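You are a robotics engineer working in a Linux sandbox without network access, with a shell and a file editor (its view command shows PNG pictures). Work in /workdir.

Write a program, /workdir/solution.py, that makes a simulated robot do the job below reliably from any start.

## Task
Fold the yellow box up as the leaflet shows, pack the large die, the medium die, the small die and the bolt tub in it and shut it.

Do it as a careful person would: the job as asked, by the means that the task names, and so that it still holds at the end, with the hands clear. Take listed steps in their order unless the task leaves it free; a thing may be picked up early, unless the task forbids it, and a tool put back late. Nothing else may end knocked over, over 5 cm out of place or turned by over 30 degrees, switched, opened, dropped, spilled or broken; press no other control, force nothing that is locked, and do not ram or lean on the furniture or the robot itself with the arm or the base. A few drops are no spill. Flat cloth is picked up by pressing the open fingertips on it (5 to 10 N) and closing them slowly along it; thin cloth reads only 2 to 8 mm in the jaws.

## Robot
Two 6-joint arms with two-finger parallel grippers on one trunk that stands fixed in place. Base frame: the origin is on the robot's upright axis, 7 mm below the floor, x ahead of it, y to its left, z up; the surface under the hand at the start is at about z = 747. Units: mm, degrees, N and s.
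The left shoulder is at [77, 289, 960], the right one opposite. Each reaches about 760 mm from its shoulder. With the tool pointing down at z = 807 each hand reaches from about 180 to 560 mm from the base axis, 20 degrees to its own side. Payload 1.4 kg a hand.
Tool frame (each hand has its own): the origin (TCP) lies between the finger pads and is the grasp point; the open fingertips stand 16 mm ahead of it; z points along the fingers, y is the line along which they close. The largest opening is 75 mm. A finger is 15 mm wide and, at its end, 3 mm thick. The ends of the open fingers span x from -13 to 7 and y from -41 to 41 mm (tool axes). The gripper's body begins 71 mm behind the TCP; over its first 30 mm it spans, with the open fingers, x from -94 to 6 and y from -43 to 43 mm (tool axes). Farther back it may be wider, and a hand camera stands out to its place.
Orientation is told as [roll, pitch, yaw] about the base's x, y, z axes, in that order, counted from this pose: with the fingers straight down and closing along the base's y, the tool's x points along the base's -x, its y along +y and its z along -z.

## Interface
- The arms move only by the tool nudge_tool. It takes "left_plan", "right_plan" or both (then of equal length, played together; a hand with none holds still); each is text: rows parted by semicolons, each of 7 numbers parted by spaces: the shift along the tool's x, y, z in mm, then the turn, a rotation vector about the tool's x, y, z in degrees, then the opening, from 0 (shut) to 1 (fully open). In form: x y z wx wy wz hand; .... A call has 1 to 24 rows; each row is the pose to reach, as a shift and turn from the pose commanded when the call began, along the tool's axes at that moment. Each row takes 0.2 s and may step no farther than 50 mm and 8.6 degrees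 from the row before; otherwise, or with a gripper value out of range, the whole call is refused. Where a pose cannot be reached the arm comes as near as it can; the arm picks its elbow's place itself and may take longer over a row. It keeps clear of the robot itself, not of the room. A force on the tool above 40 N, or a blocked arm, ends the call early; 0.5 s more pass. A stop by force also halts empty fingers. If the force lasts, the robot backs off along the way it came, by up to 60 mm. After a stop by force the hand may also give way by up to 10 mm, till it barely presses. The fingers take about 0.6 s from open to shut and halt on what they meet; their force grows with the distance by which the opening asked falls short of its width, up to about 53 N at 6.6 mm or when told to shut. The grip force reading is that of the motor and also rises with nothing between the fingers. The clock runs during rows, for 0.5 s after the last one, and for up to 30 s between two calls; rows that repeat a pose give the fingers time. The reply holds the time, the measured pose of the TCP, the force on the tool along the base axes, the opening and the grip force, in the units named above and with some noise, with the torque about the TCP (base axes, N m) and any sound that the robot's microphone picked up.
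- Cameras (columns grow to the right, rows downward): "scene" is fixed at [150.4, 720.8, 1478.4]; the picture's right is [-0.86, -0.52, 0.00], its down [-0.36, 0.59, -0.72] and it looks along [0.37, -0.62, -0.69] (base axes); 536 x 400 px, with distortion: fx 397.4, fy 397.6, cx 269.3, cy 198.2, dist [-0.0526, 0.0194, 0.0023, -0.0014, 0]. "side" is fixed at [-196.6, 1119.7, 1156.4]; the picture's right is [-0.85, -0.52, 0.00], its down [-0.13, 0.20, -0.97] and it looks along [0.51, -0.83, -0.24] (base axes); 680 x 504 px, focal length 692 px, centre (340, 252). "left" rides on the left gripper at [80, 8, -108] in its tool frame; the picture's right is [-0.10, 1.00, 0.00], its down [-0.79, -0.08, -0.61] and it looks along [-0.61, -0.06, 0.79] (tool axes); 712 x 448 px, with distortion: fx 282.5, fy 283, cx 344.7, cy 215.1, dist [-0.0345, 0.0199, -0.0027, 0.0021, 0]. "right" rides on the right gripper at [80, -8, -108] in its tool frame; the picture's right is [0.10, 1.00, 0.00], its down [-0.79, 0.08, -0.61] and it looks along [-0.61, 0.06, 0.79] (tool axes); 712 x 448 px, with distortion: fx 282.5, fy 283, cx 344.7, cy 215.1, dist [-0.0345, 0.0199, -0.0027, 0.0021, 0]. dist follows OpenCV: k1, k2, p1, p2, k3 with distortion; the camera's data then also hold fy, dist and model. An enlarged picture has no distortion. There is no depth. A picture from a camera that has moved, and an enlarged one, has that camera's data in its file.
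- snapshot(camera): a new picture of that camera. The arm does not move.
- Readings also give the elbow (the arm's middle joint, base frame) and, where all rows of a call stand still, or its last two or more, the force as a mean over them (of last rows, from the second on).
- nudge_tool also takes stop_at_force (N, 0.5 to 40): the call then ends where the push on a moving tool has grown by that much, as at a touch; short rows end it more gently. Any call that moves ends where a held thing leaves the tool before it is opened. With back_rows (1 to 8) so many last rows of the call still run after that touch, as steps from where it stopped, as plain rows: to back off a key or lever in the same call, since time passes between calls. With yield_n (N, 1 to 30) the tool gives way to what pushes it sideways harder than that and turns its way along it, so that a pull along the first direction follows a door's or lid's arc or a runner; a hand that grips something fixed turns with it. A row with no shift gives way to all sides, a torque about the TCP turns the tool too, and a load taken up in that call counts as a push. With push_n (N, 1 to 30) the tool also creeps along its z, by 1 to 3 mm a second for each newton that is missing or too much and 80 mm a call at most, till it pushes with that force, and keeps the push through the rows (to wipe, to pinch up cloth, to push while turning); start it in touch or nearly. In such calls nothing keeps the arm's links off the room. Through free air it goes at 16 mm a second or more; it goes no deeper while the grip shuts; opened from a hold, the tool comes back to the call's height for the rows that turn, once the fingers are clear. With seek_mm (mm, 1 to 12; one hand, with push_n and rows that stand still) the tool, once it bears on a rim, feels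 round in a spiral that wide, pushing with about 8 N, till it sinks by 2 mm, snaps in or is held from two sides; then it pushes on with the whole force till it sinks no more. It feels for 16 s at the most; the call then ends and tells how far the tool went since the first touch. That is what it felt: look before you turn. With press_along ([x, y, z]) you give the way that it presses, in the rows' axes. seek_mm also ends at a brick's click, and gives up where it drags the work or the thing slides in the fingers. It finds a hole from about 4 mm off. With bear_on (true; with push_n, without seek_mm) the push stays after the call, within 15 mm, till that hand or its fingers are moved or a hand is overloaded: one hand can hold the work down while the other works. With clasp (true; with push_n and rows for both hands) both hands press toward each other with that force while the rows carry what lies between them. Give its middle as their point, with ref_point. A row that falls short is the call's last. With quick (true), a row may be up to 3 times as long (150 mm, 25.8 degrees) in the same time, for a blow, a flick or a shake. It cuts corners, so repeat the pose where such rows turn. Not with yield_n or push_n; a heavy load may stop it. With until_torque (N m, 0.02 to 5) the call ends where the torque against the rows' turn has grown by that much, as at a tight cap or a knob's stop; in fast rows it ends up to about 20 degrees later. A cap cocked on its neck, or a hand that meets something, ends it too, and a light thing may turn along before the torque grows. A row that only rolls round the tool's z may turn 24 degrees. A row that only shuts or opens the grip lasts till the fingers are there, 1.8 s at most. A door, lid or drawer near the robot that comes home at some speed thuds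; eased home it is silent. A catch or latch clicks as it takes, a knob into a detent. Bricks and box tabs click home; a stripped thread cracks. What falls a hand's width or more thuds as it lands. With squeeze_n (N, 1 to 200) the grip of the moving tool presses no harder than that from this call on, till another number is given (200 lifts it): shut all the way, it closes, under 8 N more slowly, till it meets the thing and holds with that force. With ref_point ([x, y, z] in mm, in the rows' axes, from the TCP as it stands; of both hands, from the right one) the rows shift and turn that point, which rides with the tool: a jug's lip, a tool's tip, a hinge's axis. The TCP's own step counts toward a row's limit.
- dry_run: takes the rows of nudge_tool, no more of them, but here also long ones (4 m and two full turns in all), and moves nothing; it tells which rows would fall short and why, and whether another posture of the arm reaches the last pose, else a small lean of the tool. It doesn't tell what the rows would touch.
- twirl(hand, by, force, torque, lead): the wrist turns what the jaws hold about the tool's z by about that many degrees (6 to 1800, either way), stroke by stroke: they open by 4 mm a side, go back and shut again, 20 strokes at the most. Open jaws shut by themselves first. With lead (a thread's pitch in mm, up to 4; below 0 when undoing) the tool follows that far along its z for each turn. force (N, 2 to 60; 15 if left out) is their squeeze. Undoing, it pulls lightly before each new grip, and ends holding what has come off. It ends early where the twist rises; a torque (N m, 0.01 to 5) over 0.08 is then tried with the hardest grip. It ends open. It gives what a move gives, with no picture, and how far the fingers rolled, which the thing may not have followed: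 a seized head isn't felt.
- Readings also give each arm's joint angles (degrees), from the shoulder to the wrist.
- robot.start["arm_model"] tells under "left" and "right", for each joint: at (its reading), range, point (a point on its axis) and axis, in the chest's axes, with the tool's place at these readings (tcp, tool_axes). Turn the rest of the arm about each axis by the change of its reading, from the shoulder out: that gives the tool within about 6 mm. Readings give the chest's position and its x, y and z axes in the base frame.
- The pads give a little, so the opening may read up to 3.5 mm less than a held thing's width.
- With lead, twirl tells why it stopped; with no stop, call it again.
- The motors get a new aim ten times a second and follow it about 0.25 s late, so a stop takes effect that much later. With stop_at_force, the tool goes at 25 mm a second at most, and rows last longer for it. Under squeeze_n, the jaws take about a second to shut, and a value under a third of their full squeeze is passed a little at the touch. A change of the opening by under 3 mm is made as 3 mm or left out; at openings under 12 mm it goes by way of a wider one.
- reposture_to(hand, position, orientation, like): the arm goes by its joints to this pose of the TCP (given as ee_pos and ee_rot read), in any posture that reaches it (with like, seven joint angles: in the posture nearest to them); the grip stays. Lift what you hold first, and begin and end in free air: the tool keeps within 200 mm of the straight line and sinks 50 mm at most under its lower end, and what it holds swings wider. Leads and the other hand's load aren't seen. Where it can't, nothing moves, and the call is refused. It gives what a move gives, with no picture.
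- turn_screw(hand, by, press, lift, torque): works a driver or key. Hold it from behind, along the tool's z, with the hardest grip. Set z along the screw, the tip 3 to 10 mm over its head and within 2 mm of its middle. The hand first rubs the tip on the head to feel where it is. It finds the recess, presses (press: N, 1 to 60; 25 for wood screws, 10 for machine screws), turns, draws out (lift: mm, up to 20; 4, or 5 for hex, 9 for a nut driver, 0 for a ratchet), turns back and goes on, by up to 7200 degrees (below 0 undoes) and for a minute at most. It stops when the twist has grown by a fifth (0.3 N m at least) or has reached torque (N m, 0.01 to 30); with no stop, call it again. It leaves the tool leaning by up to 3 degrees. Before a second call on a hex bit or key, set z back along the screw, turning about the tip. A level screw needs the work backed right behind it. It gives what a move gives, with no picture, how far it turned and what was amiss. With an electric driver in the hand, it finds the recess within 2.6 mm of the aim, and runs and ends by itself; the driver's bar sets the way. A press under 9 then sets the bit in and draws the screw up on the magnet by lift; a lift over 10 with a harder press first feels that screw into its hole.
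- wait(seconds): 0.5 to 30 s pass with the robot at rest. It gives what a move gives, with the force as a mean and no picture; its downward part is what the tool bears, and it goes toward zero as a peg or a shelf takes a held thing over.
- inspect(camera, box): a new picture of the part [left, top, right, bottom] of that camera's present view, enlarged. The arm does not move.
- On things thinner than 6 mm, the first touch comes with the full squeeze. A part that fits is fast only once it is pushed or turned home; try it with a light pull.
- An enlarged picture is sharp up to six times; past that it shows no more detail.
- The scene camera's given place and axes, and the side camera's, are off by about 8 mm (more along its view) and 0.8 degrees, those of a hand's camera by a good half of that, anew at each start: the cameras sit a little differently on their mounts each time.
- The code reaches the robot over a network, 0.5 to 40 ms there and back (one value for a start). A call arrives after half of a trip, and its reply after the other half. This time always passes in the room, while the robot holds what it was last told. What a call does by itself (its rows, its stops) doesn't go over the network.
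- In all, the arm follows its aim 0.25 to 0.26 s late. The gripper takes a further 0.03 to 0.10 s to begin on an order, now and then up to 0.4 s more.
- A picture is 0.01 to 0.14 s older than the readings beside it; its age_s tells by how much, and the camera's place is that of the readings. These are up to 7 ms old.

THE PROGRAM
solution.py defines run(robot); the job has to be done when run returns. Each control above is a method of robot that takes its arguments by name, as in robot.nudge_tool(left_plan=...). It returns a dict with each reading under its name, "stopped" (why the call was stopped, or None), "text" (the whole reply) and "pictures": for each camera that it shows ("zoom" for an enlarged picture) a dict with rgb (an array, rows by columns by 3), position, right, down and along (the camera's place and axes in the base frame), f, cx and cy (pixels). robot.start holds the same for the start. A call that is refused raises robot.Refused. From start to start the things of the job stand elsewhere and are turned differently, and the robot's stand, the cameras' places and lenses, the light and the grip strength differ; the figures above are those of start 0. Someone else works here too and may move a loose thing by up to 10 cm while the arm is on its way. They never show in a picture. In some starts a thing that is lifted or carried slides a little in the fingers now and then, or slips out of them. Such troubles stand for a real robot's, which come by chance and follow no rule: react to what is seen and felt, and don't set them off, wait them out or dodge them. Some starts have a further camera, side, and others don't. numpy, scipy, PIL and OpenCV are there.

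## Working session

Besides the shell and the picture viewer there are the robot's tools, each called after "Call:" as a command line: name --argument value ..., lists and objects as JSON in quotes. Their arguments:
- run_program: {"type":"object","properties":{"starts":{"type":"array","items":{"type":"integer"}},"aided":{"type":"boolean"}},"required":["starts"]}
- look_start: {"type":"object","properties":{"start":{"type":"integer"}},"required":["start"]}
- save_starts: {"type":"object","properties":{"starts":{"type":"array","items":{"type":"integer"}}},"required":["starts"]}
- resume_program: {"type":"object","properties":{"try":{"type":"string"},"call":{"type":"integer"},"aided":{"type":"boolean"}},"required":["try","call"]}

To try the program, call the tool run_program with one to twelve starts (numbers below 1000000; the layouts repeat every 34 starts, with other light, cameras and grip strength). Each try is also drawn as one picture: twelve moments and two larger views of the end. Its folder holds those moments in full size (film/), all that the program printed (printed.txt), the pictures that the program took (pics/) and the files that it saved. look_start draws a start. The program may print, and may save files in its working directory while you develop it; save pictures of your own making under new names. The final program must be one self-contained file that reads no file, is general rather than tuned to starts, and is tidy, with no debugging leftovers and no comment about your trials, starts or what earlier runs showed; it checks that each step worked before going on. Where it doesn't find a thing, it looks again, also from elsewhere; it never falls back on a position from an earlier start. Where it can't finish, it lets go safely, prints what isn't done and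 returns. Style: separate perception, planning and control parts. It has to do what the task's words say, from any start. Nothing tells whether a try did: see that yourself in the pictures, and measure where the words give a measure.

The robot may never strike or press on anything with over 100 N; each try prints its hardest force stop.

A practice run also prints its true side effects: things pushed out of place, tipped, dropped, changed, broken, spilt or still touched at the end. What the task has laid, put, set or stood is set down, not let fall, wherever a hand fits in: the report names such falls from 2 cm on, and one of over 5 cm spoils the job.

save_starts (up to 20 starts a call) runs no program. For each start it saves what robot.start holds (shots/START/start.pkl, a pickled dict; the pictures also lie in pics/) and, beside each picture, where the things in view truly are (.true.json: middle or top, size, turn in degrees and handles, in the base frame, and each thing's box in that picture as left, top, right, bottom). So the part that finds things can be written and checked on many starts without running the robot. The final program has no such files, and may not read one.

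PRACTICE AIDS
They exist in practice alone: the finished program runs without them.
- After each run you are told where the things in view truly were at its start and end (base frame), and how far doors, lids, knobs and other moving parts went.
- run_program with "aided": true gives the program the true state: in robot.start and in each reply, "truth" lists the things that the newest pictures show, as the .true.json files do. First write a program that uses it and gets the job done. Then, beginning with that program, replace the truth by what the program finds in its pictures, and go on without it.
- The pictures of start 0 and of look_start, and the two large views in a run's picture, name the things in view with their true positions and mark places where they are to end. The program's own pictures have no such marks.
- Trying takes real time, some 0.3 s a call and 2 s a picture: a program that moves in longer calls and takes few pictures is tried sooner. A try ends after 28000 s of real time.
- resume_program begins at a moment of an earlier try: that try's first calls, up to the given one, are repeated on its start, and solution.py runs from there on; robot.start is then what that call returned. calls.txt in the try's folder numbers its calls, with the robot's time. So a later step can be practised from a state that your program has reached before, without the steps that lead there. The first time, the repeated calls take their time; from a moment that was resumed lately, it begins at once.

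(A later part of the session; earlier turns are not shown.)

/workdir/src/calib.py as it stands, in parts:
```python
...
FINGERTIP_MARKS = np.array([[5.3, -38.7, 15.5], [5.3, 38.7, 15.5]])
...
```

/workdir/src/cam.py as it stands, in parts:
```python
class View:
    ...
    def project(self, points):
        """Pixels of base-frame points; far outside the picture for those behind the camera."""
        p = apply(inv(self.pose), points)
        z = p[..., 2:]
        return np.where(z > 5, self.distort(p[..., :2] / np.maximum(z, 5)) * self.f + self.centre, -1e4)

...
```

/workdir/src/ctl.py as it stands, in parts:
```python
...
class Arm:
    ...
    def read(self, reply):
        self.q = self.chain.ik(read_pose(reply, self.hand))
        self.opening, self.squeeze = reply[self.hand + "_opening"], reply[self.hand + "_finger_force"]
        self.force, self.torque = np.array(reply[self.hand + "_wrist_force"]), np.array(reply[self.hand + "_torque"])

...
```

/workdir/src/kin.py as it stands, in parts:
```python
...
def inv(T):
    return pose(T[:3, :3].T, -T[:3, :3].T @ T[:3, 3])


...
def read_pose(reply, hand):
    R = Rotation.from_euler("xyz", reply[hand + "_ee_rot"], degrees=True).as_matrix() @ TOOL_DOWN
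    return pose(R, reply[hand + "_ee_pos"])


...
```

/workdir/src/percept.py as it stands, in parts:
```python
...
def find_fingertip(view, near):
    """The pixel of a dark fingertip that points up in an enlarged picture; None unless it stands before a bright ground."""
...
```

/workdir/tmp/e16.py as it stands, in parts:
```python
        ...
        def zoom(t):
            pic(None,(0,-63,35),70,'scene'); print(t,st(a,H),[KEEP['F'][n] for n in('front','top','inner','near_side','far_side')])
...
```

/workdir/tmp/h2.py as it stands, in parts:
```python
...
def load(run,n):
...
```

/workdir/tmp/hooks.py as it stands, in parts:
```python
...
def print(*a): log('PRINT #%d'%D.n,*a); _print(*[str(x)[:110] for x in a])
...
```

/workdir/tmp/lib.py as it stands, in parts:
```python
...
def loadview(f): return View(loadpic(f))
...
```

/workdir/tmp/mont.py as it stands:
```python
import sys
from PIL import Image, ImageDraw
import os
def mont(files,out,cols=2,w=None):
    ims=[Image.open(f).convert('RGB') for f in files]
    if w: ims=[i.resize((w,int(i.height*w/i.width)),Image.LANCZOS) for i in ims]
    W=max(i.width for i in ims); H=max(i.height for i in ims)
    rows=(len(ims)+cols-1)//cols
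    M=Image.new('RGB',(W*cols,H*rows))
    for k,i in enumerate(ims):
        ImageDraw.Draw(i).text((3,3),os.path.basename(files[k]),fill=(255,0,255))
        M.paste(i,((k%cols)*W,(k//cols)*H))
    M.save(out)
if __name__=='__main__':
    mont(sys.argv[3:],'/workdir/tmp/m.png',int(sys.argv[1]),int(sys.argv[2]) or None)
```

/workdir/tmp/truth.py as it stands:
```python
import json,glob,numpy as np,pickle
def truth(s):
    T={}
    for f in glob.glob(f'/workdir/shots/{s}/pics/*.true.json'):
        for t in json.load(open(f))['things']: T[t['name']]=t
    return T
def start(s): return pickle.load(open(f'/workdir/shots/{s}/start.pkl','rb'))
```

```bash
cd /workdir && cat tmp/mk.py && cat tmp/hooks.py && ls; ls tries | tail -20
```

```text
"""mk.py [final] [run=NNN call=N] [STOP=label CHEAT=0 NOTES=0] [extra=file]: builds solution.py from src (+ dev hooks)."""
import sys,pickle,base64,glob,os
os.chdir('/workdir'); o=dict(a.split('=') for a in sys.argv[1:] if '=' in a)
s='\n\n'.join(open(f'src/{p}.py').read() for p in open('src/ORDER').read().split())
if 'final' not in sys.argv:
    blob=None
    if 'at' in o:
        blob={}
        for x in o['at'].split(','):
            r,n=x.split(':'); d=pickle.load(open(f'runs/{r}/dev.pkl','rb'))
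            import zlib; P=pickle.loads(zlib.decompress(d['states'][int(n)]))['start']['pictures']
            blob[([c[2]['t'] for c in d['calls'] if c[0]<=int(n) and 't' in c[2]]+[0])[-1 if int(n)<d['calls'][0][0] else -2],tuple(float(sum(p['position'])) for p in P.values())]=base64.b64encode(d['states'][int(n)])
    s+='\n\nBLOB=%r\nSTOP=%r\nCHEAT=%s\nNOTES=%s\n'%(blob,o.get('STOP'),o.get('CHEAT',1),o.get('NOTES',1))+open('tmp/hooks.py').read()
    if 'extra' in o: s+=open('tmp/'+o['extra']).read()
compile(s,'s','exec'); open('solution.py','w').write(s); print(len(s.splitlines()),'lines')
# ---------------- dev hooks
from copy import deepcopy
import pickle,time,base64,zlib,traceback
np.set_printoptions(precision=1,suppress=True,linewidth=200)
TN={'left side':'near_side','right side':'far_side','left front ear':'near_front_ear','left back ear':'near_back_ear','right front ear':'far_front_ear','right back ear':'far_back_ear','front wall':'front','wall top':'top','inner wall':'inner','back wall':'back','lid':'lid','left lid wing':'near_wing','right lid wing':'far_wing','lid flap':'flap'}
SHORT={'near_side':'ns','far_side':'fs','near_front_ear':'nfe','near_back_ear':'nbe','far_front_ear':'ffe','far_back_ear':'fbe','near_wing':'nw','far_wing':'fw'}
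class D: n=0; t=0; truth={}; fresh=set(); M=np.eye(4); out=[]; obs=[]; states={}; calls=[]; t0=time.time(); pics=0
def log(*a): D.out.append(' '.join(str(x) for x in a)); open('dev.txt','w').write('\n'.join(D.out)+'\n')
_print=print
def print(*a): log('PRINT #%d'%D.n,*a); _print(*[str(x)[:110] for x in a])
class Rec:
    def __init__(s,robot): s.r=robot; s.start=robot.start; s.Refused=robot.Refused; s.take(robot.start)
    def take(s,r):
        for t in r.get('truth',[]): n=t['name'].replace('yellow box ',''); n=TN.get(n,n); D.truth[n]=t; D.fresh.add(n)
        D.t=r.get('t',D.t)
    def __getattr__(s,n):
        f=getattr(s.r,n)
        def g(**k):
            D.n+=1; r=f(**k)
            if r.get('pictures'):
                s.take(r)
                for p in r['pictures'].values(): p['number']=D.pics; D.pics+=1
            D.t=r.get('t',D.t); D.calls.append((D.n,n,{k:v for k,v in r.items() if k not in('pictures','text')}))
            if r.get('heard') or r.get('stopped'): log('   [%d]'%D.n,r.get('heard') or '',(r.get('stopped') or '')[:70])
            return r
        return g
_vi=View.__init__
def _vinit(s,p): _vi(s,p); s.number=p.get('number')
View.__init__=_vinit
def vdata(v): return dict(number=v.number,pose=v.pose.copy(),spread=v.spread,hidden=zlib.compress(v.hidden.tobytes()))
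def true_box():
    b=D.truth['yellow box']; c=b['centre']
    B=D.M@level_pose(c[0],c[1],0,b['yaw']); B[2,3]=D.level
    return Box(B,{n:t['now'] for n,t in D.truth.items() if 'now' in t and n in PANELS})
def wrap(owner,name):
    def deco(f):
        old=getattr(owner,name) if owner else globals()[name]
        new=lambda *a,**k:f(old,*a,**k)
        setattr(owner,name,new) if owner else globals().__setitem__(name,new)
    return deco
def fs(F,names): return ' '.join('%s=%.0f'%(SHORT.get(n,n),F[n]) for n in names)
@wrap(None,'track_box')
def _(old,box,views,loose):
    rec=dict(n=D.n,pose=box.pose,folds=box.folds,loose=loose,views=[vdata(v) for v in views]); D.obs.append(rec)
    b=old(box,views,loose); s='  see#%d (%.0f,%.0f,%.0f) %s agree %.2f/%d'%(D.n,*b.pose[:2,3],yaw_of(b.pose),fs(b.folds,['roll' if n=='top' else n for n in loose]),*agreement(b,views))
    if gap(b.pose,box.pose)[0]>4 or gap(b.pose,box.pose)[1]>2: s+=' moved %.0f/%.0f'%gap(b.pose,box.pose)
    if D.truth:
        t=true_box(); rec.update(true_pose=t.pose,true_folds=t.folds,fresh=set(D.fresh))
        bad=[n for n in NAMES[1:] if n in D.fresh and abs(t.folds[m:='roll' if n in('top','inner') else n]-b.folds[m])>4]
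        if bad: s+=' TRUE '+fs(t.folds,bad)+' SEEN '+fs(b.folds,bad)
        if CHEAT: b=b.folded({n:t.folds[n] for n in bad})
        if 'yellow box' in D.fresh and (gap(t.pose,b.pose)[0]>3.5 or gap(t.pose,b.pose)[1]>1.5):
            s+=' POSE OFF %.1f/%.1f'%gap(t.pose,b.pose)
            if CHEAT: b=b.moved(t.pose)
        if D.truth['yellow box'].get('tilt'): s+=' tilt %s'%D.truth['yellow box']['tilt']
    log(s); return b
@wrap(None,'review_folds')
def _(old,box,views,settled):
    D.obs[-1]['review']=True; b=old(box,views,settled); c=[n for n in NAMES if abs(b.folds[n]-box.folds[n])>4]
    log('  examined#%d'%D.n,fs(b.folds,[n for n in NAMES if abs(b.folds[n])>3]),*(['WAS',fs(box.folds,c)] if c else [])); return box if CHEAT else b
@wrap(Bench,'examine')
def _(old,self,*a,**k): D.fresh.clear(); return old(self,*a,**k)
@wrap(Rig,'settle')
def _(old,self,*arms,**k):
    a=arms[0]; E=[]; dist=lambda:E.append(round(float(gap(a.pose@pose(p=TIP),a.aim@pose(p=TIP))[0]),1)); dist(); send=self.send
    self.send=lambda *x,**y:(send(*x,**y),dist())
    try: old(self,*arms,**k)
    finally:
        del self.send
        if max(E[1:]+[0])>5.5: log('   settle#%d'%D.n,a.hand[0],E)
@wrap(Bench,'glance')
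def _(old,self,*a,**k): D.fresh.clear(); return old(self,*a,**k)
def _note(self,tag,arm):
    s='   %s#%d tip %s dev %s op %.1f'%(tag,D.n,tip_of(inv(self.box.pose)@arm.pose),tip_of(inv(self.box.pose)@arm.pose)-tip_of(inv(self.box.pose)@arm.aim),arm.opening)
    if D.truth and NOTES:
        D.fresh.clear(); self.eyes.from_room(list(self.eyes.corrections)[-1],self.box.points()); F=true_box().folds
        s+=' '+fs(F,[n for n in NAMES if n in D.fresh and abs(F[n]-self.box.folds[n])>2 and not('ear' in n and abs(F[n]-90)<2)])
    log(s)
Bench.note=_note
@wrap(None,'calibrate_arms')
def _(old,*a): r=old(*a); D.res=r[1]; return r
@wrap(None,'calibrate_mount')
def _(old,arm,v): r=old(arm,v); log('mount',arm.hand,r,arm.mount[:3,3]-arm.stated_mount[:3,3]); return r
def checkpoint(b):
    room=(D.room,[dict(place=i.place) for i in b.room.items])
    D.states[D.n]=zlib.compress(pickle.dumps(dict(arms=[dict(a.__dict__,chain=None) for a in b.rig.arms],room=room,box=(b.box.pose,b.box.folds),rests=b.rests,corr=b.eyes.corrections,M=D.M,truth=D.truth,start=D.start,n=D.n,left=D.left)))
@wrap(Room,'__init__')
def _(old,r,*a): D.room=a; old(r,*a)
@wrap(None,'map_room')
def _(old,views,box):
    D.obs.append(dict(survey=[vdata(v) for v in views],pose=box.pose,truth=deepcopy(D.truth))); D.level=box.pose[2,3]
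    if D.truth: D.M=np.eye(4); D.M=box.pose@inv(true_box().pose)
    return old(views,box)
def ierr(i,p): return '%.0f'%np.linalg.norm(apply(D.M,D.truth[i.name]['centre'])[:2]-p[:2])+('T%s'%D.truth[i.name]['tilt'] if D.truth[i.name].get('tilt',0)>5 else '') if i.name in D.truth else '(%.0f,%.0f)'%tuple(p[:2])
@wrap(None,'find_items')
def _(old,items,places,views,box):
    D.finding=True; r=old(items,places,views,box); D.finding=False
    D.obs.append(dict(n=D.n,items=[i.name for i in items],views=[vdata(v) for v in views],pose=box.pose,folds=box.folds,truth=deepcopy(D.truth)))
    log('   find#%d'%D.n,len(views),[i.name[0]+ierr(i,p) for i,p in r.items()]); return r
@wrap(None,'pinpoint')
def _(old,i,near,views,box):
    r=old(i,near,views,box)
    if not getattr(D,'finding',0):
        D.obs.append(dict(n=D.n,items=[i.name],near=near,views=[vdata(v) for v in views],pose=box.pose,folds=box.folds,truth=deepcopy(D.truth)))
        log('   spot#%d %s shift %s like %.2f err'%(D.n,i.name,(r[0]-near)[:2],r[1]),ierr(i,r[0]))
    return r
@wrap(None,'sight')
def _(old,i,view,box):
    D.finding=True; r=old(i,view,box); D.finding=False
    D.obs.append(dict(n=D.n,items=[i.name],near=i.place,views=[vdata(view)],pose=box.pose,folds=box.folds,truth=deepcopy(D.truth)))
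    log('   spot#%d %s shift %s like %.2f err'%(D.n,i.name,r[0]-i.place,r[1]),ierr(i,r[0])); return r
@wrap(None,'transfer')
def _(old,b,i,w): log('   move#%d %s %s (%.0f,%.0f)>(%.0f,%.0f) tilt %d cost %.0f'%(D.n,i.name[0],w.arm.hand[0].upper(),*i.place[:2],*w.place[:2],w.tilt,w.cost)); return old(b,i,w)
@wrap(Bench,'survey')
def _(old,b):
    if STATE:
        for a,d in zip(b.rig.arms,STATE['arms']): d.pop('chain'); a.__dict__.update(d)
        r=STATE['room']
        if isinstance(r,dict): r=((r['level'],r['inset']>0,r['fixtures']),[dict(place=np.r_[d['place'],r['level']]) for d in r['items']])
        b.room=Room(*r[0]); b.room.items=[Item(n) for n in ITEM_PROFILES]
        for i,d in zip(b.room.items,r[1]): i.place=d['place']
        b.box=Box(*STATE['box']); b.rests=STATE['rests']; b.eyes.corrections=STATE['corr']; D.M=STATE['M']; D.level=b.room.level
        b.glance(); return
    old(b)
    log('survey #%d t=%.0f wall %.0f'%(D.n,D.t,time.time()-D.t0),len(D.res),'rms',np.sqrt(((D.res*[1.5,1.5,1.5,.35,.35,.35])**2).mean(0)),list(b.eyes.corrections),b.box.pose[:3,3],'%.0f'%yaw_of(b.box.pose))
@wrap(None,'fold_next')
def _(old,b,stage,later):
    if STATE and STATE.get('left',99)<len(later): return True
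    D.left=len(later); checkpoint(b)
    if any(t.label==STOP for t in stage): raise SystemError('dev stop')
    return old(b,stage,later)
for _n in('pack_next','shut_next'):
    @wrap(None,_n)
    def _(old,b,_n=_n):
        if STATE and STATE.get('left',99)==-2 and _n[0]=='p': return True
        D.left=-1-(_n[0]=='s'); checkpoint(b); log('#%d t=%.0f %s -'%(D.n,D.t,_n[:4]))
        if STOP==_n[:4]: raise SystemError('dev stop')
        return old(b)
@wrap(None,'perform')
def _(old,b,task,way,pin):
    h=getattr(way,'hinge',None)
    log('#%d t=%.0f/%.0f %s %s'%(D.n,D.t,time.time()-D.t0,task.label,way.arm.hand[0]),(h.along,h.flip,h.slant) if h else (way.flip,way.lead,way.goal),'' if pin is None else 'pin %s tilt %.0f'%(tip_of(pin.keys[0])[:2],np.degrees(np.arccos(min(1,-pin.keys[0][2,2])))))
    return old(b,task,way,pin)
@wrap(None,'relocate')
def _(old,b,way,T): log('#%d t=%.0f %s %s to (%.0f,%.0f,%.0f)'%(D.n,D.t,'carry',way.arm.hand[0],*T[:2,3],yaw_of(T))); return old(b,way,T)
@wrap(None,'run')
def _(old,robot):
    global STATE
    R=Rec(robot); STATE=BLOB and pickle.loads(zlib.decompress(base64.b64decode(BLOB[min(BLOB,key=lambda k:abs(k[0]-robot.start['t']) if 't' in robot.start else min(abs(x-sum(p['position'])) for x in k[1] for p in robot.start['pictures'].values()))] if len(BLOB)>1 else [*BLOB.values()][0])))
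    if STATE:
        R.start=deepcopy(STATE['start']); D.n=STATE['n']; D.truth=STATE['truth'] if CHEAT else {}
        for p in R.start['pictures'].values(): p['rgb']=np.zeros(p['rgb'],np.uint8)
    if not STATE and int(abs(sum(R.start['pictures']['scene']['position']))*10)%2: R.start=dict(R.start,pictures={c:p for c,p in R.start['pictures'].items() if c!='side'})
    D.start=dict(R.start,pictures={c:dict(p,rgb=p['rgb'].shape) for c,p in R.start['pictures'].items()})
    try: old(R)
    except SystemError: pass
    except Exception: log(traceback.format_exc()[-900:]); _print('CRASH',traceback.format_exc()[-300:])
    finally:
        log('END #%d t=%.0f wall %.0f'%(D.n,D.t,time.time()-D.t0)); pickle.dump(dict(obs=D.obs,states=D.states,calls=D.calls,M=D.M),open('dev.pkl','wb'))
pics
runs
shots
solution.py
src
src_old
start0
tmpls: cannot access 'tries': No such file or directory
```

```bash
cd /workdir && cat src/bench.py && cat tmp/lib.py && cat runs/132_start79/dev.txt && cat runs/132_start79/calls.txt | head -60 && ls runs/132_start79/pics | grep zoom
```

```text
SEARCH_RADIUS = 830.0


class Eyes:
    """Takes pictures, with each camera where the calibration puts it and the arms masked."""

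    def __init__(self, rig):
        self.rig = rig
        self.fixed = {name: picture for name, picture in rig.robot.start["pictures"].items() if name in ("scene", "side")}
        self.corrections = dict.fromkeys(sorted(self.fixed), np.eye(4))

    def masked(self, view):
        for arm in self.rig.arms:
            centres, radii = arm_balls(arm, arm.q, arm.opening)
            view.hide(centres, radii + 8)
        return view

    def from_hand(self, arm):
        view = View(self.rig.robot.snapshot(camera=arm.hand)["pictures"][arm.hand])
        arm.q = arm.chain.ik(view.pose @ inv(arm.stated_mount))
        view.pose, view.spread = arm.pose @ arm.mount, np.repeat([0.4, 1.5], 3)
        return self.masked(view)

    def from_room(self, camera, points=None):
        """A fixed camera's view, enlarged round the points if some are given."""
        if points is None:
            view = View(self.rig.robot.snapshot(camera=camera)["pictures"][camera])
        else:
            whole = View(self.fixed[camera])
            whole.pose = self.corrections[camera] @ whole.pose
            pixels, size = whole.project(points), np.array([whole.width, whole.height])
            corners = np.r_[np.clip(pixels.min(0) - 14, 0, size - 60), np.clip(pixels.max(0) + 14, 60, size)]
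            view = View(self.rig.robot.inspect(camera=camera, box=[int(v) for v in corners])["pictures"]["zoom"])
        view.pose = self.corrections[camera] @ view.pose
        return self.masked(view)

    def from_around(self, points):
        return [self.from_room(camera, points) for camera in self.corrections]


class Bench:
    """The robot with what it knows of the room and the box: it looks, and takes the hands about without collisions."""

    def __init__(self, robot):
        self.rig = Rig(robot)
        self.eyes = Eyes(self.rig)
        self.room = self.box = None
        self.rests, self.pinning = {}, None

    def other(self, arm):
        return self.rig.right if arm is self.rig.left else self.rig.left

    def travel(self, arm, goal, width=None, weight=0.0):
        """Takes a hand, and what it holds if that has a weight (N), through free air to a pose."""
        grip = arm.grip if width is None else width / JAWS
        if arm.solve(goal)[1] > 6:
            raise Hindered(f"the {arm.hand} hand does not reach its place")
        rows, lack = route(self.room, self.box, arm, self.other(arm), goal, max(arm.opening, grip * JAWS), 15 * (weight > 0))
        if lack > 14:
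            raise Hindered(f"the {arm.hand} hand has no free way")
        grips = np.linspace(arm.grip, grip, len(rows) + 1)[1:]
        self.rig.play({arm: [(q, g, np.eye(6)[2] * weight) for q, g in zip(rows, grips)]}, **({} if weight else {"squeeze_n": 200}))
        if not arm.anchored and not weight:
            self.rig.anchor(arm, rows[-1])

    def park(self, arm):
        if arm.hand in self.rests and gap(arm.aim, self.rests[arm.hand])[0] > 30:
            self.travel(arm, self.rests[arm.hand], JAWS)

    def make_way(self, arm, poses):
        """Parks the other arm if it is in the way of these poses."""
        other, poses = self.other(arm), np.concatenate([poses, above(poses, 70)])
        if arm_clearance(other, other.q_aim, other.opening, arm, arm.angles(poses), JAWS) < 110:
            self.park(other)

    def pin(self, way):
        """Presses the box to the table with shut fingers."""
        arm, T = way.arm, self.box.pose @ way.keys[0]
        self.make_way(arm, T[None])
        self.travel(arm, T @ pose(p=(0, 0, -60)), 0)
        self.rig.go({arm: T @ pose(p=(0, 0, -12))}, 120)
        self.rig.settle(arm, tolerance=3)
        self.pinning = arm
        self.rig.go({arm: [T, Step(T, force=(0, 0, -PIN_FORCE))]}, 25)
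        arm.gauge()

    def unpin(self):
        if self.pinning:
            arm, self.pinning = self.pinning, None
            self.rig.go({arm: [arm.aim, above(arm.aim, 8), above(arm.aim, 8) @ pose(p=(0, 0, -60))]}, 120)

    def let_go(self):
        """Opens the jaws a little and lifts both hands clear of whatever they touch."""
        for arm in sorted(self.rig.arms, key=lambda arm: arm is self.pinning):
            grip = min(arm.opening + 16, JAWS) / JAWS
            with suppress(Hindered):
                self.rig.play({arm: [(arm.q, grip, np.zeros(6))] * 3}, squeeze_n=200)
            for away in (0, 30, 60):
                with suppress(Hindered):
                    start = pose(p=(away, arm.side * away, 25 + away)) @ arm.pose
                    rows = np.linspace(arm.q, raised(arm, start, self.room.level + 125), 3 if away else 8)[1:]
                    self.rig.play({arm: [(q, grip, np.zeros(6)) for q in rows]})
                    break
        self.pinning = None

    def glance(self, arms=(), loose=None):
        """Finds the box's place and folds anew with the fixed cameras and those of these hands. Gives the views."""
        views = [self.eyes.from_hand(arm) for arm in arms] + self.eyes.from_around(self.box.points())
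        if is_seen(found := track_box(self.box, views, loose or {}), views):
            self.box = found
        return views

    def observe(self, arms, loose):
        """Finds what a move has made of the loose creases; if a glance shows too little, looks from elsewhere."""
        expected, views = self.box, self.glance(arms, loose)
        if not is_seen(self.box, views) or any(is_missing(self.box, views, name) for name in list(loose)[-1:]):
            self.box = expected.moved(self.box.pose)
            self.examine(loose, views)

    def examine(self, loose=None, views=()):
        """Looks the box over with each hand's camera in turn."""
        self.unpin()
        views = list(views)
        for arm in self.rig.arms:
            self.park(self.other(arm))
            views.append(self.look_at(arm, self.box.points()[::23]))
        views += self.eyes.from_around(self.box.points())
        found = review_folds(track_box(self.box, views, loose or {}), views, LOCKED if self.rig.clicked else [])
        if not is_seen(found, views):
            raise GiveUp("the box is not to be seen on the table")
        self.box = found

    def look_at(self, arm, points, rank=0):
        """A view of some points from a good place for the hand's camera; a higher rank gives a less good one."""
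        postures = lookouts(self.room, self.box, arm, self.other(arm), points)
        for q in np.roll(postures, -rank, 0)[:80:20]:
            with suppress(Hindered):
                self.travel(arm, arm.pose_at(q), JAWS)
                return self.eyes.from_hand(arm)
        raise Hindered(f"the {arm.hand} hand has no place to look from")

    def find(self):
        """Finds the items anew: the right hand looks where they seem to be, where they were, and then at the rest of the table."""
        arm, items, places = self.rig.right, self.room.items, self.room.places(-60)
        places = places[np.linalg.norm(places - arm.chain.points[0], axis=1) < SEARCH_RADIUS]
        places[:, 2] += CARD * (panel_at(apply(inv(self.box.pose), places)[:, :2]) == 0)
        unseen, close = places[self.room.support(places) > 0][::23], []
        former = {item: item.place for item in items if item.place is not None}
        for each in self.rig.arms:
            self.park(each)
        far = self.eyes.from_around(unseen)
        for look in range(14):
            found = find_items(items, places, far + close, self.box)
            missing = [item for item in items
                       if item not in found or item_scores(item, found[item][None], close, self.box, 3)[0] < ITEM_SEEN]
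            for item in items:
                item.place = found.get(item, former.get(item))
            if not missing:
                return
            likely = [item.place for item in missing if item in found or item in former and look < 4]
            focus = likely[look % len(likely)] if likely and look % 3 < 2 else unseen[unseen[:, 1].argmin()] + [0, 80, 0]
            distances = np.linalg.norm(unseen - focus, axis=1)
            close.append(self.look_at(arm, focus + square(40, 40), 6 * look))
            left = (distances > 90) & ~(close[-1].sees(unseen) & (distances < 250))
            unseen = unseen[left] if left.any() else unseen
        raise GiveUp("the " + " and the ".join(item.name for item in missing) + " cannot be found")

    def look_round(self, arm, sightings):
        """Calibrates an arm and its camera by looking at the flat blank from many sides; gives the views."""
        self.park(self.other(arm))
        postures = lookouts(self.room, self.box, arm, self.other(arm), self.box.points()[::23])
        views, close_ups = [], []
        for choice in (postures, postures[1::3], postures[2::3]):
            for q in spread_out(choice, 7, arm.q):
                with suppress(Hindered):
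                    self.travel(arm, arm.chain.fk(q), JAWS)
                close_ups.append(View(self.rig.robot.inspect(camera=arm.hand, box=FINGERTIP_WINDOW)["pictures"]["zoom"]))
                view = self.eyes.from_hand(arm)
                if locate_camera(view, self.box, [4.0, 25.0]):
                    views.append(view)
                    sightings.append((arm, arm.q, inv(self.box.pose) @ view.pose))
                    self.box = Box(calibrate_arms(sightings, self.box.pose)[0])
            if len(views) >= 5 and calibrate_mount(arm, close_ups):
                self.box = Box(calibrate_arms(sightings, self.box.pose)[0])
                return views
        raise GiveUp(f"the {arm.hand} hand's camera does not find the flat box")

    def survey(self):
        """Finds the flat blank, calibrates the arms and the cameras on it, and maps the table."""
        rig, eyes = self.rig, self.eyes
        scene = eyes.masked(View(eyes.fixed["scene"]))
        self.box = fit_box(Box(search_blank(scene, ROUGH_LEVEL)[0]), [scene], (12, 8, 5, 4), 20, {})[0]
        self.room = map_room([scene], self.box)
        places = [np.array(eyes.fixed[camera]["position"]) for camera in eyes.corrections]
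        for arm in rig.arms:
            rig.anchor(arm)
            self.rests[arm.hand] = resting_pose(self.room, self.box, arm, places)
        sightings, views = [], []
        for arm in rig.arms:
            views += self.look_round(arm, sightings)
        self.park(rig.right)
        for view, sighting in zip(views, sightings):
            view.pose = self.box.pose @ sighting[2]
        for camera in list(eyes.corrections):
            view = eyes.from_room(camera, self.box.points())
            stated = view.pose
            if locate_camera(view, self.box, [1.0, 8.0]):
                eyes.corrections[camera] = view.pose @ inv(stated)
                views.append(eyes.from_room(camera))
            else:
                del eyes.corrections[camera]
        self.room = map_room(views, self.box)
        self.room.items = [Item(name) for name in ITEM_PROFILES]
        self.find()
import json,pickle,glob,os,sys,time
from PIL import Image
for _f in open('/workdir/src/ORDER').read().split():
    exec(compile(open(f'/workdir/src/{_f}.py').read(),f'/workdir/src/{_f}.py','exec'))
sys.path.insert(0,'/workdir/tmp')
from truth import truth,start
from mont import mont
np.set_printoptions(precision=1,suppress=True,linewidth=200)
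def loadpic(f):
    d=json.load(open(f[:-4]+'.json')); d['rgb']=np.array(Image.open(f).convert('RGB')); return d
def loadview(f): return View(loadpic(f))
def save(a,f='/workdir/tmp/m.png'): Image.fromarray(a).save(f)
def grid(ims,cols):
    h=max(i.shape[0] for i in ims); w=max(i.shape[1] for i in ims)
    ims=[np.pad(i,((0,h-i.shape[0]),(0,w-i.shape[1]),(0,0))) for i in ims]; ims+=[ims[0]*0]*(-len(ims)%cols)
    save(np.vstack([np.hstack(ims[i:i+cols]) for i in range(0,len(ims),cols)]))
class Fake:
    def __init__(s,st): s.start=st
def draw_room(room,v,tag='',boxes=()):
    g=np.dstack([Room.CELLS,np.full(Room.CELLS.shape[:2],room.level)]); p=v.project(g)
    o=(sample(v.rgb,p)*v.inside(p)[...,None]).astype(np.uint8)
    o[room.heights>0]=o[room.heights>0]//2+np.uint8([120,0,0])
    o[(room.inset>0)&(room.inset<7)]=(0,255,255)
    for b in boxes:
        c=room.cells_of(apply(b.pose,RIM_POINT[RIM_BEYOND<0])[:,:2]); o[c]=(0,255,0)
    o=np.ascontiguousarray(o[::-1,::-1][10:,10:-30]); cv2.putText(o,str(tag),(3,18),0,.6,(255,255,0),2); return o
def draw_fit(v,box,w=None):
    o=v.rgb.copy(); o[v.hidden>0]=o[v.hidden>0]//2+np.uint8([0,0,50]); e=Edges(v,box,NAMES,3.)
    for p,f,off,b in zip(v.project(e.points),e.found,e.offset,e.backed): cv2.circle(o,tuple(np.rint(p).astype(int).tolist()),1,(0,255,0) if f and abs(off)<1.2 else (0,0,255) if b else (255,0,0),-1)
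    return o if w is None else cv2.resize(o,(w,w*o.shape[0]//o.shape[1]),interpolation=cv2.INTER_AREA)
mount left False [0. 0. 0.]
mount left False [0. 0. 0.]
PRINT #70 Not done: the left hand's camera does not find the flat box
END #75 t=103 wall 99
1 1.7 s reposture_to
2 2.4 s reposture_to
3 5.6 s nudge_tool
4 9.1 s nudge_tool
5 9.1 s inspect
6 9.2 s snapshot
7 12.0 s nudge_tool
8 12.1 s inspect
9 12.1 s snapshot
10 16.3 s nudge_tool
11 16.3 s inspect
12 16.4 s snapshot
13 22.2 s nudge_tool
14 23.4 s nudge_tool
15 23.4 s inspect
16 23.5 s snapshot
17 26.5 s nudge_tool
18 26.6 s inspect
19 26.6 s snapshot
20 29.9 s nudge_tool
21 29.9 s inspect
22 30.0 s snapshot
23 34.0 s nudge_tool
24 34.1 s inspect
25 34.1 s snapshot
26 35.8 s nudge_tool
27 35.9 s inspect
28 35.9 s snapshot
29 39.6 s nudge_tool
30 39.7 s inspect
31 39.7 s snapshot
32 42.6 s nudge_tool
33 42.6 s inspect
34 42.7 s snapshot
35 48.6 s nudge_tool
36 49.8 s nudge_tool
37 49.8 s inspect
38 49.9 s snapshot
39 53.1 s nudge_tool
40 53.2 s inspect
41 53.2 s snapshot
42 56.7 s nudge_tool
43 56.7 s inspect
44 56.8 s snapshot
45 59.6 s nudge_tool
46 59.7 s inspect
47 59.7 s snapshot
48 62.0 s nudge_tool
49 62.0 s inspect
50 62.1 s snapshot
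51 65.7 s nudge_tool
52 65.7 s inspect
53 65.8 s snapshot
54 69.0 s nudge_tool
55 69.0 s inspect
56 69.1 s snapshot
57 74.7 s nudge_tool
58 80.1 s nudge_tool
59 80.8 s nudge_tool
60 80.9 s inspect
006_zoom.json
006_zoom.png
010_zoom.json
010_zoom.png
013_zoom.json
013_zoom.png
018_zoom.json
018_zoom.png
021_zoom.json
021_zoom.png
025_zoom.json
025_zoom.png
028_zoom.json
028_zoom.png
032_zoom.json
032_zoom.png
035_zoom.json
035_zoom.png
039_zoom.json
039_zoom.png
044_zoom.json
044_zoom.png
047_zoom.json
047_zoom.png
051_zoom.json
051_zoom.png
054_zoom.json
054_zoom.png
058_zoom.json
058_zoom.png
061_zoom.json
061_zoom.png
065_zoom.json
065_zoom.png
072_zoom.json
072_zoom.png
075_zoom.json
075_zoom.png
079_zoom.json
079_zoom.png
082_zoom.json
082_zoom.png
```

```bash
cd /workdir && cat src/ctl.py && cat src/cam.py && cat tmp/h2.py
```

```text
FRICTION_LAG = np.array([0.42, 1.45, 0.9, 1.35, 0.95, 1.05])
STIFFNESS = np.array([75.0, 75.0, 75.0, 13.0, 13.0, 10.0])
WRIST_DELAY = np.array([0, 0, 0, 0.45, 0.45, 0.45])


class Hindered(Exception):
    """A move could not be made or was stopped; it may be tried again."""


class GiveUp(Exception):
    """The job cannot be finished."""


class Step:
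    """A waypoint: tool pose, jaw width (None keeps it), and the force (N) that a point of the tool exerts."""

    def __init__(self, T, width=None, force=(0, 0, 0), speed=None, at=TIP):
        torque = np.cross(T[:3, :3] @ (at - TIP) / 1000, force)
        self.T, self.width, self.load, self.speed = T, width, np.r_[force, torque].astype(float), speed


class Arm:
    """One arm: its calibration, where it is, and where it has been told to be."""

    def __init__(self, start, hand):
        self.hand, self.side = hand, 1 if hand == "left" else -1
        self.chain = Chain(start, hand)
        self.chain.low[2] = 21.0
        self.offset = np.zeros(6)
        self.base, self.flange = np.eye(4), np.eye(4)
        self.mount = self.stated_mount = inv(read_pose(start, hand)) @ View(start["pictures"][hand]).pose
        self.lag, self.bias, self.lead = FRICTION_LAG.copy(), np.zeros(6), np.zeros(6)
        self.grip, self.load, self.softness = 1.0, np.zeros(6), 1.0
        self.read(start)
        self.q_aim, self.q_cmd, self.anchored = self.q.copy(), None, False

    def read(self, reply):
        self.q = self.chain.ik(read_pose(reply, self.hand))
        self.opening, self.squeeze = reply[self.hand + "_opening"], reply[self.hand + "_finger_force"]
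        self.force, self.torque = np.array(reply[self.hand + "_wrist_force"]), np.array(reply[self.hand + "_torque"])

    def pose_at(self, q):
        return self.base @ self.chain.fk(q + self.offset) @ self.flange

    @property
    def pose(self):
        return self.pose_at(self.q)

    @property
    def aim(self):
        return self.pose_at(self.q_aim)

    def angles(self, T):
        """Motor angles for true tool poses."""
        return self.chain.ik(inv(self.base) @ T @ inv(self.flange)) - self.offset

    def slack(self, q):
        """Degrees left to the nearest joint limit."""
        return np.minimum(q - self.chain.low, self.chain.high - q).min(-1)

    def solve(self, T, q=None, margin=2.5):
        """Motor angles within the limits for a true tool pose, and by how much they miss it."""
        q = np.clip(self.angles(T), self.chain.low + margin, self.chain.high - margin)
        distance, angle = gap(self.pose_at(q), T)
        return q, distance + 3 * angle

    def give(self, q, load):
        """How far (degrees) the soft joints give way under a load at the fingertips."""
        T, J = self.chain.fk_jacobian(q)
        torque = load[3:] + np.cross(T[:3, :3] @ TIP / 1000, load[:3])
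        return np.degrees((J[:3].T @ load[:3] / 1000 + J[3:].T @ torque) * self.softness / STIFFNESS)

    def gauge(self):
        """Corrects the softness of the joints by the force that is read while the hand presses on the table."""
        if self.force[2] > 12:
            self.softness = np.clip(self.softness * ((2 - self.load[2]) / self.force[2]) ** 0.4, 0.7, 1.15)

    def command(self, q, load, ahead):
        """The motor command that, friction and load allowed for, takes the arm on to q."""
        self.lead = np.clip(self.lead + (q - self.q_aim) / 0.15, -1, 1)
        self.q_aim, self.load = q, load
        q = q + ahead + self.bias + self.lag * self.lead + self.give(q, load)
        return np.clip(q, self.chain.low + 0.3, self.chain.high - 0.3)


class Rig:
    """Both arms, moved together along paths of true tool poses."""

    def __init__(self, robot):
        self.robot = robot
        self.left, self.right = self.arms = Arm(robot.start, "left"), Arm(robot.start, "right")
        self.reply, self.heard = robot.start, ""

    def take(self, reply):
        for arm in self.arms:
            arm.read(reply)
        self.reply = reply
        self.heard += str(reply.get("heard") or "")
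        return reply

    @property
    def clicked(self):
        """Whether both tabs have been heard to go home."""
        return self.heard.count("click") > 1

    def anchor(self, arm, q=None):
        """Commands an absolute pose, so that the command is known exactly."""
        q = arm.q if q is None else q
        T = arm.chain.fk(q)
        angles = Rotation.from_matrix(T[:3, :3] @ TOOL_DOWN).as_euler("xyz", degrees=True)
        self.take(self.robot.reposture_to(hand=arm.hand, position=[float(v) for v in T[:3, 3]],
                                          orientation=[float(v) for v in angles]))
        arm.q_cmd, arm.q_aim, arm.lead, arm.anchored = q.copy(), arm.q.copy(), np.zeros(6), True

    def send(self, rows, **options):
        """Plays rows of (motor command, opening) for each arm, in as few calls as can be."""
        held = {arm: (arm.q_cmd, arm.grip) for arm in self.arms}
        while any(rows.values()):
            origins = {arm: arm.chain.fk(arm.q_cmd) for arm in rows}
            plans, played = {arm: [] for arm in rows}, []
            previous = {arm: arm.q_cmd for arm in rows}
            for k in range(len(next(iter(rows.values())))):
                gaps = [gap(arm.chain.fk(previous[arm]), arm.chain.fk(steps[k][0])) for arm, steps in rows.items()]
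                parts = int(max(max(d / 45, a / 8) for d, a in gaps)) + 1
                if len(played) + parts > 24:
                    break
                played += [k] * parts
                for arm, steps in rows.items():
                    for i in range(1, parts + 1):
                        D = inv(origins[arm]) @ arm.chain.fk(previous[arm] + (steps[k][0] - previous[arm]) * i / parts)
                        numbers = [*D[:3, 3], *np.degrees(rotvec(D[:3, :3])), steps[k][1]]
                        plans[arm].append(" ".join("%.3f" % v for v in numbers))
                    previous[arm] = steps[k][0]
            reply = self.take(self.robot.nudge_tool(**{arm.hand + "_plan": ";".join(p) for arm, p in plans.items()}, **options))
            stopped = reply["stopped"] or ""
            short = " ".join(f"{key} {value}" for key, value in reply.items() if "out of reach" in key)
            row = re.search(r"row (\d+)", stopped or short)
            last = played[min(int(row.group(1)), len(played)) - 1] if row else played[-1]
            for arm, steps in rows.items():
                arm.q_cmd, arm.grip = ([(arm.q_cmd, arm.grip)] + steps)[last + (not short)]
            rows = {arm: steps[last + (not stopped):] for arm, steps in rows.items()}
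            if stopped or short:
                self.heed(stopped, short)
                count = max(map(len, rows.values()))
                rows = {arm: rows.get(arm, [held[arm]] * count) for arm in self.arms}

    def heed(self, stopped, short):
        """Keeps the commands in step with a call that was stopped or fell short; only the jaws' slip alarm is passed over."""
        halted = short or "left the tool" not in stopped
        for arm in self.arms:
            arm.anchored = False
            if stopped:
                arm.q_cmd = arm.q.copy()
            if halted:
                arm.q_aim, arm.load = arm.q.copy(), np.zeros(6)
        if halted:
            raise Hindered(stopped or short)

    def go(self, paths, speed=100.0, **options):
        """Moves each arm through its waypoints; the arms reach waypoints of the same number together."""
        paths = {arm: [s if isinstance(s, Step) else Step(s) for s in (path if isinstance(path, list) else [path])]
                 for arm, path in paths.items()}
        targets = {arm: [] for arm in paths}
        last = {arm: (arm.aim, arm.q_aim, arm.grip, arm.load) for arm in paths}
        for k in range(max(map(len, paths.values()))):
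            goals = {arm: path[min(k, len(path) - 1)] for arm, path in paths.items()}
            gaps = [(*gap(last[arm][0], goal.T), np.linalg.norm((goal.load - last[arm][3])[:3])) for arm, goal in goals.items()]
            pace = min(goal.speed or speed for goal in goals.values())
            swing = max(np.abs(arm.solve(goal.T)[0] - last[arm][1])[:4].max() for arm, goal in goals.items())
            count = int(np.ceil(max(max(d / min(0.2 * pace, 32), max(a, swing) / min(0.06 * pace, 6.5), f / 4, 0.1) for d, a, f in gaps)))
            for arm, goal in goals.items():
                T, q, grip, load = last[arm]
                new_grip = grip if goal.width is None else float(np.clip(goal.width / JAWS, 0, 1))
                for s in np.arange(1, count + 1) / count:
                    q, miss = arm.solve(blend(T, goal.T, s), q)
                    if miss > 6:
                        raise Hindered(f"{arm.hand} hand misses {goal.T[:3, 3].round()} by {miss:.0f} at {q.round()}")
                    targets[arm].append((q, grip + s * (new_grip - grip), load + s * (goal.load - load)))
                last[arm] = (goal.T, q, new_grip, goal.load)
        self.play(targets, **options)

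    def play(self, targets, **options):
        """Plays rows of (motor angles, opening, load), with the sluggish wrist joints led a little."""
        rows = {}
        for arm, steps in targets.items():
            steps = steps + steps[-1:]
            angles = np.array([arm.q_aim] + [step[0] for step in steps + steps[-1:]])
            ahead = (angles[2:] - angles[:-2]) / 2 * WRIST_DELAY
            rows[arm] = [(arm.command(q, load, lead), grip) for (q, grip, load), lead in zip(steps, ahead)]
        self.send(rows, **options)

    def settle(self, *arms, tolerance=1.2, rounds=4):
        """Corrects what friction has left between the arms' aims and their readings."""
        for corrected in range(rounds):
            rows = {}
            for arm in arms:
                distance, angle = gap(arm.pose @ pose(p=TIP), arm.aim @ pose(p=TIP))
                if corrected and distance > max(9, 21 - 6 * corrected):
                    raise Hindered(f"something is in the {arm.hand} hand's way")
                if distance > tolerance or angle > 0.8 * tolerance:
                    error = arm.q_aim - arm.q
                    lead = np.where(np.abs(error) > [0.08, 0.1, 0.12, 0.2, 0.2, 0.4], np.sign(error), 0)
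                    pull = (arm.q_cmd - arm.q) * lead
                    step = 0.75 * error * np.abs(lead) + lead * np.maximum(0.72 * arm.lag - pull, 0)
                    arm.lead = np.where(lead == 0, arm.lead, lead)
                    rows[arm] = [(np.clip(arm.q_cmd + step, arm.chain.low + 0.3, arm.chain.high - 0.3), arm.grip)] * 2
            if not rows:
                return
            self.send(rows)

    def set_grip(self, grips, **options):
        self.send({arm: [(arm.q_cmd, grip)] for arm, grip in grips.items()}, **options)
class View:
    """One picture with its lens and the camera's pose (x right, y down, z along)."""

    def __init__(self, picture):
        self.rgb = np.ascontiguousarray(picture["rgb"])
        self.smooth = cv2.GaussianBlur(self.rgb.astype(np.float32), (0, 0), 0.7)
        self.height, self.width = self.rgb.shape[:2]
        self.f = np.array([picture["f"], picture.get("fy", picture["f"])], float)
        self.centre = np.array([picture["cx"], picture["cy"]], float) - 0.5
        self.dist = np.array(picture.get("dist", np.zeros(5)), float)
        axes = np.array([picture["right"], picture["down"], picture["along"]], float).T
        self.pose = pose(Rotation.from_matrix(axes).as_matrix(), picture["position"])
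        self.hidden = np.zeros((self.height, self.width), np.uint8)
        self.spread = np.repeat([0.03, 0.3], 3)

    def hide(self, centres, radii):
        """Marks the pixels that these balls cover."""
        depths = apply(inv(self.pose), centres)[:, 2]
        for pixel, radius, depth in zip(self.project(centres), radii, depths):
            if depth > radius + 25:
                cv2.circle(self.hidden, tuple(np.rint(pixel).astype(int).tolist()), int(radius / depth * self.f[0]), 1, -1)

    def sees(self, points, margin=3):
        """Whether points lie in the picture, with neither an arm nor the trunk before them."""
        pixels, eye = self.project(points), self.pose[:3, 3]
        share = (points[..., 0] - TRUNK_FRONT) / np.maximum(points[..., 0] - eye[0], 1e-3)
        over_trunk = (eye[0] > TRUNK_FRONT) | (points[..., 2] + share * (eye[2] - points[..., 2]) > TRUNK_TOP)
        return self.inside(pixels, margin) & (sample(self.hidden, pixels) == 0) & over_trunk

    def distort(self, xy):
        k1, k2, p1, p2, k3 = self.dist
        x, y = xy[..., 0], xy[..., 1]
        r2 = np.minimum(x * x + y * y, 4.0)
        k = 1 + r2 * (k1 + r2 * (k2 + r2 * k3))
        return np.stack([x * k + 2 * p1 * x * y + p2 * (r2 + 2 * x * x),
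                         y * k + p1 * (r2 + 2 * y * y) + 2 * p2 * x * y], -1)

    def project(self, points):
        """Pixels of base-frame points; far outside the picture for those behind the camera."""
        p = apply(inv(self.pose), points)
        z = p[..., 2:]
        return np.where(z > 5, self.distort(p[..., :2] / np.maximum(z, 5)) * self.f + self.centre, -1e4)

    def rays(self, pixels):
        seen = (np.asarray(pixels, float) - self.centre) / self.f
        xy = seen.copy()
        for _ in range(12):
            xy += seen - self.distort(xy)
        return unit(np.concatenate([xy, np.ones_like(xy[..., :1])], -1) @ self.pose[:3, :3].T)

    def on_level(self, pixels, z):
        d = self.rays(pixels)
        return self.pose[:3, 3] + d * ((z - self.pose[2, 3]) / np.minimum(d[..., 2:], -1e-3))

    def inside(self, pixels, margin=0):
        return ((pixels >= margin) & (pixels <= np.array([self.width, self.height]) - 1 - margin)).all(-1)


def sample(image, pixels):
    """Bilinear values of an image at an array of pixels."""
    p = np.asarray(pixels, np.float32).reshape(-1, 2)
    pad = 1000 - len(p) % 1000
    p = np.concatenate([p, np.zeros((pad, 2), np.float32)]).reshape(-1, 1000, 2)
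    out = cv2.remap(image, p, None, cv2.INTER_LINEAR, borderMode=cv2.BORDER_REPLICATE)
    out = out.reshape((-1,) + image.shape[2:])
    return out[:len(out) - pad].reshape(np.shape(pixels)[:-1] + image.shape[2:])
"""h2.py RUN call: loads a checkpoint as bench b (offline)"""
exec(open('/workdir/tmp/lib.py').read()); import zlib,time
def load(run,n):
    d=pickle.load(open(glob.glob(f'/workdir/runs/{run}/dev.pkl')[0],'rb')); S=pickle.loads(zlib.decompress(d['states'][n])); st=S['start']
    for p in st['pictures'].values(): p['rgb']=np.zeros(p['rgb'],np.uint8)
    b=Bench(type('R',(),dict(start=st)))
    for a,x in zip(b.rig.arms,S['arms']): x.pop('chain'); a.__dict__.update(x)
    b.room=Room(*S['room'][0]); b.room.items=[Item(n) for n in ITEM_PROFILES]
    for i,x in zip(b.room.items,S['room'][1]): i.place=x['place']
    b.box=Box(*S['box']); b.rests=S['rests']; b.eyes.corrections=S['corr']; return b,d
```

```bash
cd /workdir && cat > tmp/t79.py <<'E'
exec(open('/workdir/tmp/lib.py').read())
r='runs/132_start79/'
print(sorted(os.listdir(r+'pics'))[:14])
d=pickle.load(open(r+'dev.pkl','rb'))
zs=sorted(glob.glob(r+'pics/*zoom.png'))
c=[c for c in d['calls'] if c[0]==4][0][2]
v=loadview(zs[0]); mount=inv(read_pose(c,'left'))@v.pose; print(mount.round(3))
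for z in zs:
    v=loadview(z); v.pose=mount; P=v.project(FINGERTIP_MARKS)
    print(z[-12:],P.ravel(),[find_fingertip(v,p) for p in P], v.rgb.shape)
E
python tmp/t79.py
```

```text
['000_left.json', '000_left.png', '000_right.json', '000_right.png', '000_scene.json', '000_scene.png', '000_side.json', '000_side.png', '006_zoom.json', '006_zoom.png', '007_left.json', '007_left.png', '010_zoom.json', '010_zoom.png']
[[  -0.1   -0.8   -0.6   80. ]
 [   1.    -0.1   -0.1    8.6]
 [  -0.    -0.6    0.8 -107.5]
 [   0.     0.     0.     1. ]]
006_zoom.png [117.5 153.8 583.7 114.4] [array([106.1, 166.5]), array([629. , 120.5])] (449, 712, 3)
010_zoom.png [117.5 153.8 583.7 114.4] [array([ 38.7, 103.5]), array([628.7, 121.5])] (449, 712, 3)
013_zoom.png [117.5 153.8 583.7 114.4] [array([106.6, 167.5]), array([629.2, 120.5])] (449, 712, 3)
018_zoom.png [117.5 153.8 583.7 114.4] [array([106.5, 167.5]), array([629.2, 120.5])] (449, 712, 3)
021_zoom.png [117.5 153.8 583.7 114.4] [None, None] (449, 712, 3)
025_zoom.png [117.5 153.8 583.7 114.4] [None, array([629.2, 120.5])] (449, 712, 3)
028_zoom.png [117.5 153.8 583.7 114.4] [array([106.1, 166.5]), array([629.2, 120.5])] (449, 712, 3)
032_zoom.png [117.5 153.8 583.7 114.4] [array([106.1, 166.5]), array([629.2, 120.5])] (449, 712, 3)
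035_zoom.png [117.5 153.8 583.7 114.4] [None, array([629.1, 120.5])] (449, 712, 3)
039_zoom.png [117.5 153.8 583.7 114.4] [array([106.7, 166.5]), array([628.7, 121.5])] (449, 712, 3)
044_zoom.png [117.5 153.8 583.7 114.4] [array([106.8, 166.5]), array([629.4, 120.5])] (449, 712, 3)
047_zoom.png [117.5 153.8 583.7 114.4] [None, array([629.1, 120.5])] (449, 712, 3)
051_zoom.png [117.5 153.8 583.7 114.4] [array([106.8, 166.5]), array([629.4, 120.5])] (449, 712, 3)
054_zoom.png [117.5 153.8 583.7 114.4] [None, None] (449, 712, 3)
058_zoom.png [117.5 153.8 583.7 114.4] [array([106.2, 166.5]), array([629.2, 120.5])] (449, 712, 3)
061_zoom.png [117.5 153.8 583.7 114.4] [array([106.6, 167.5]), array([629.2, 120.5])] (449, 712, 3)
065_zoom.png [117.5 153.8 583.7 114.4] [array([106.1, 166.5]), array([629.4, 120.5])] (449, 712, 3)
072_zoom.png [117.5 153.8 583.7 114.4] [array([106.6, 167.5]), array([629.2, 120.5])] (449, 712, 3)
075_zoom.png [117.5 153.8 583.7 114.4] [None, array([628.7, 121.5])] (449, 712, 3)
079_zoom.png [117.5 153.8 583.7 114.4] [array([106.2, 166.5]), array([629.2, 120.5])] (449, 712, 3)
082_zoom.png [117.5 153.8 583.7 114.4] [None, array([629.2, 120.5])] (449, 712, 3)
```

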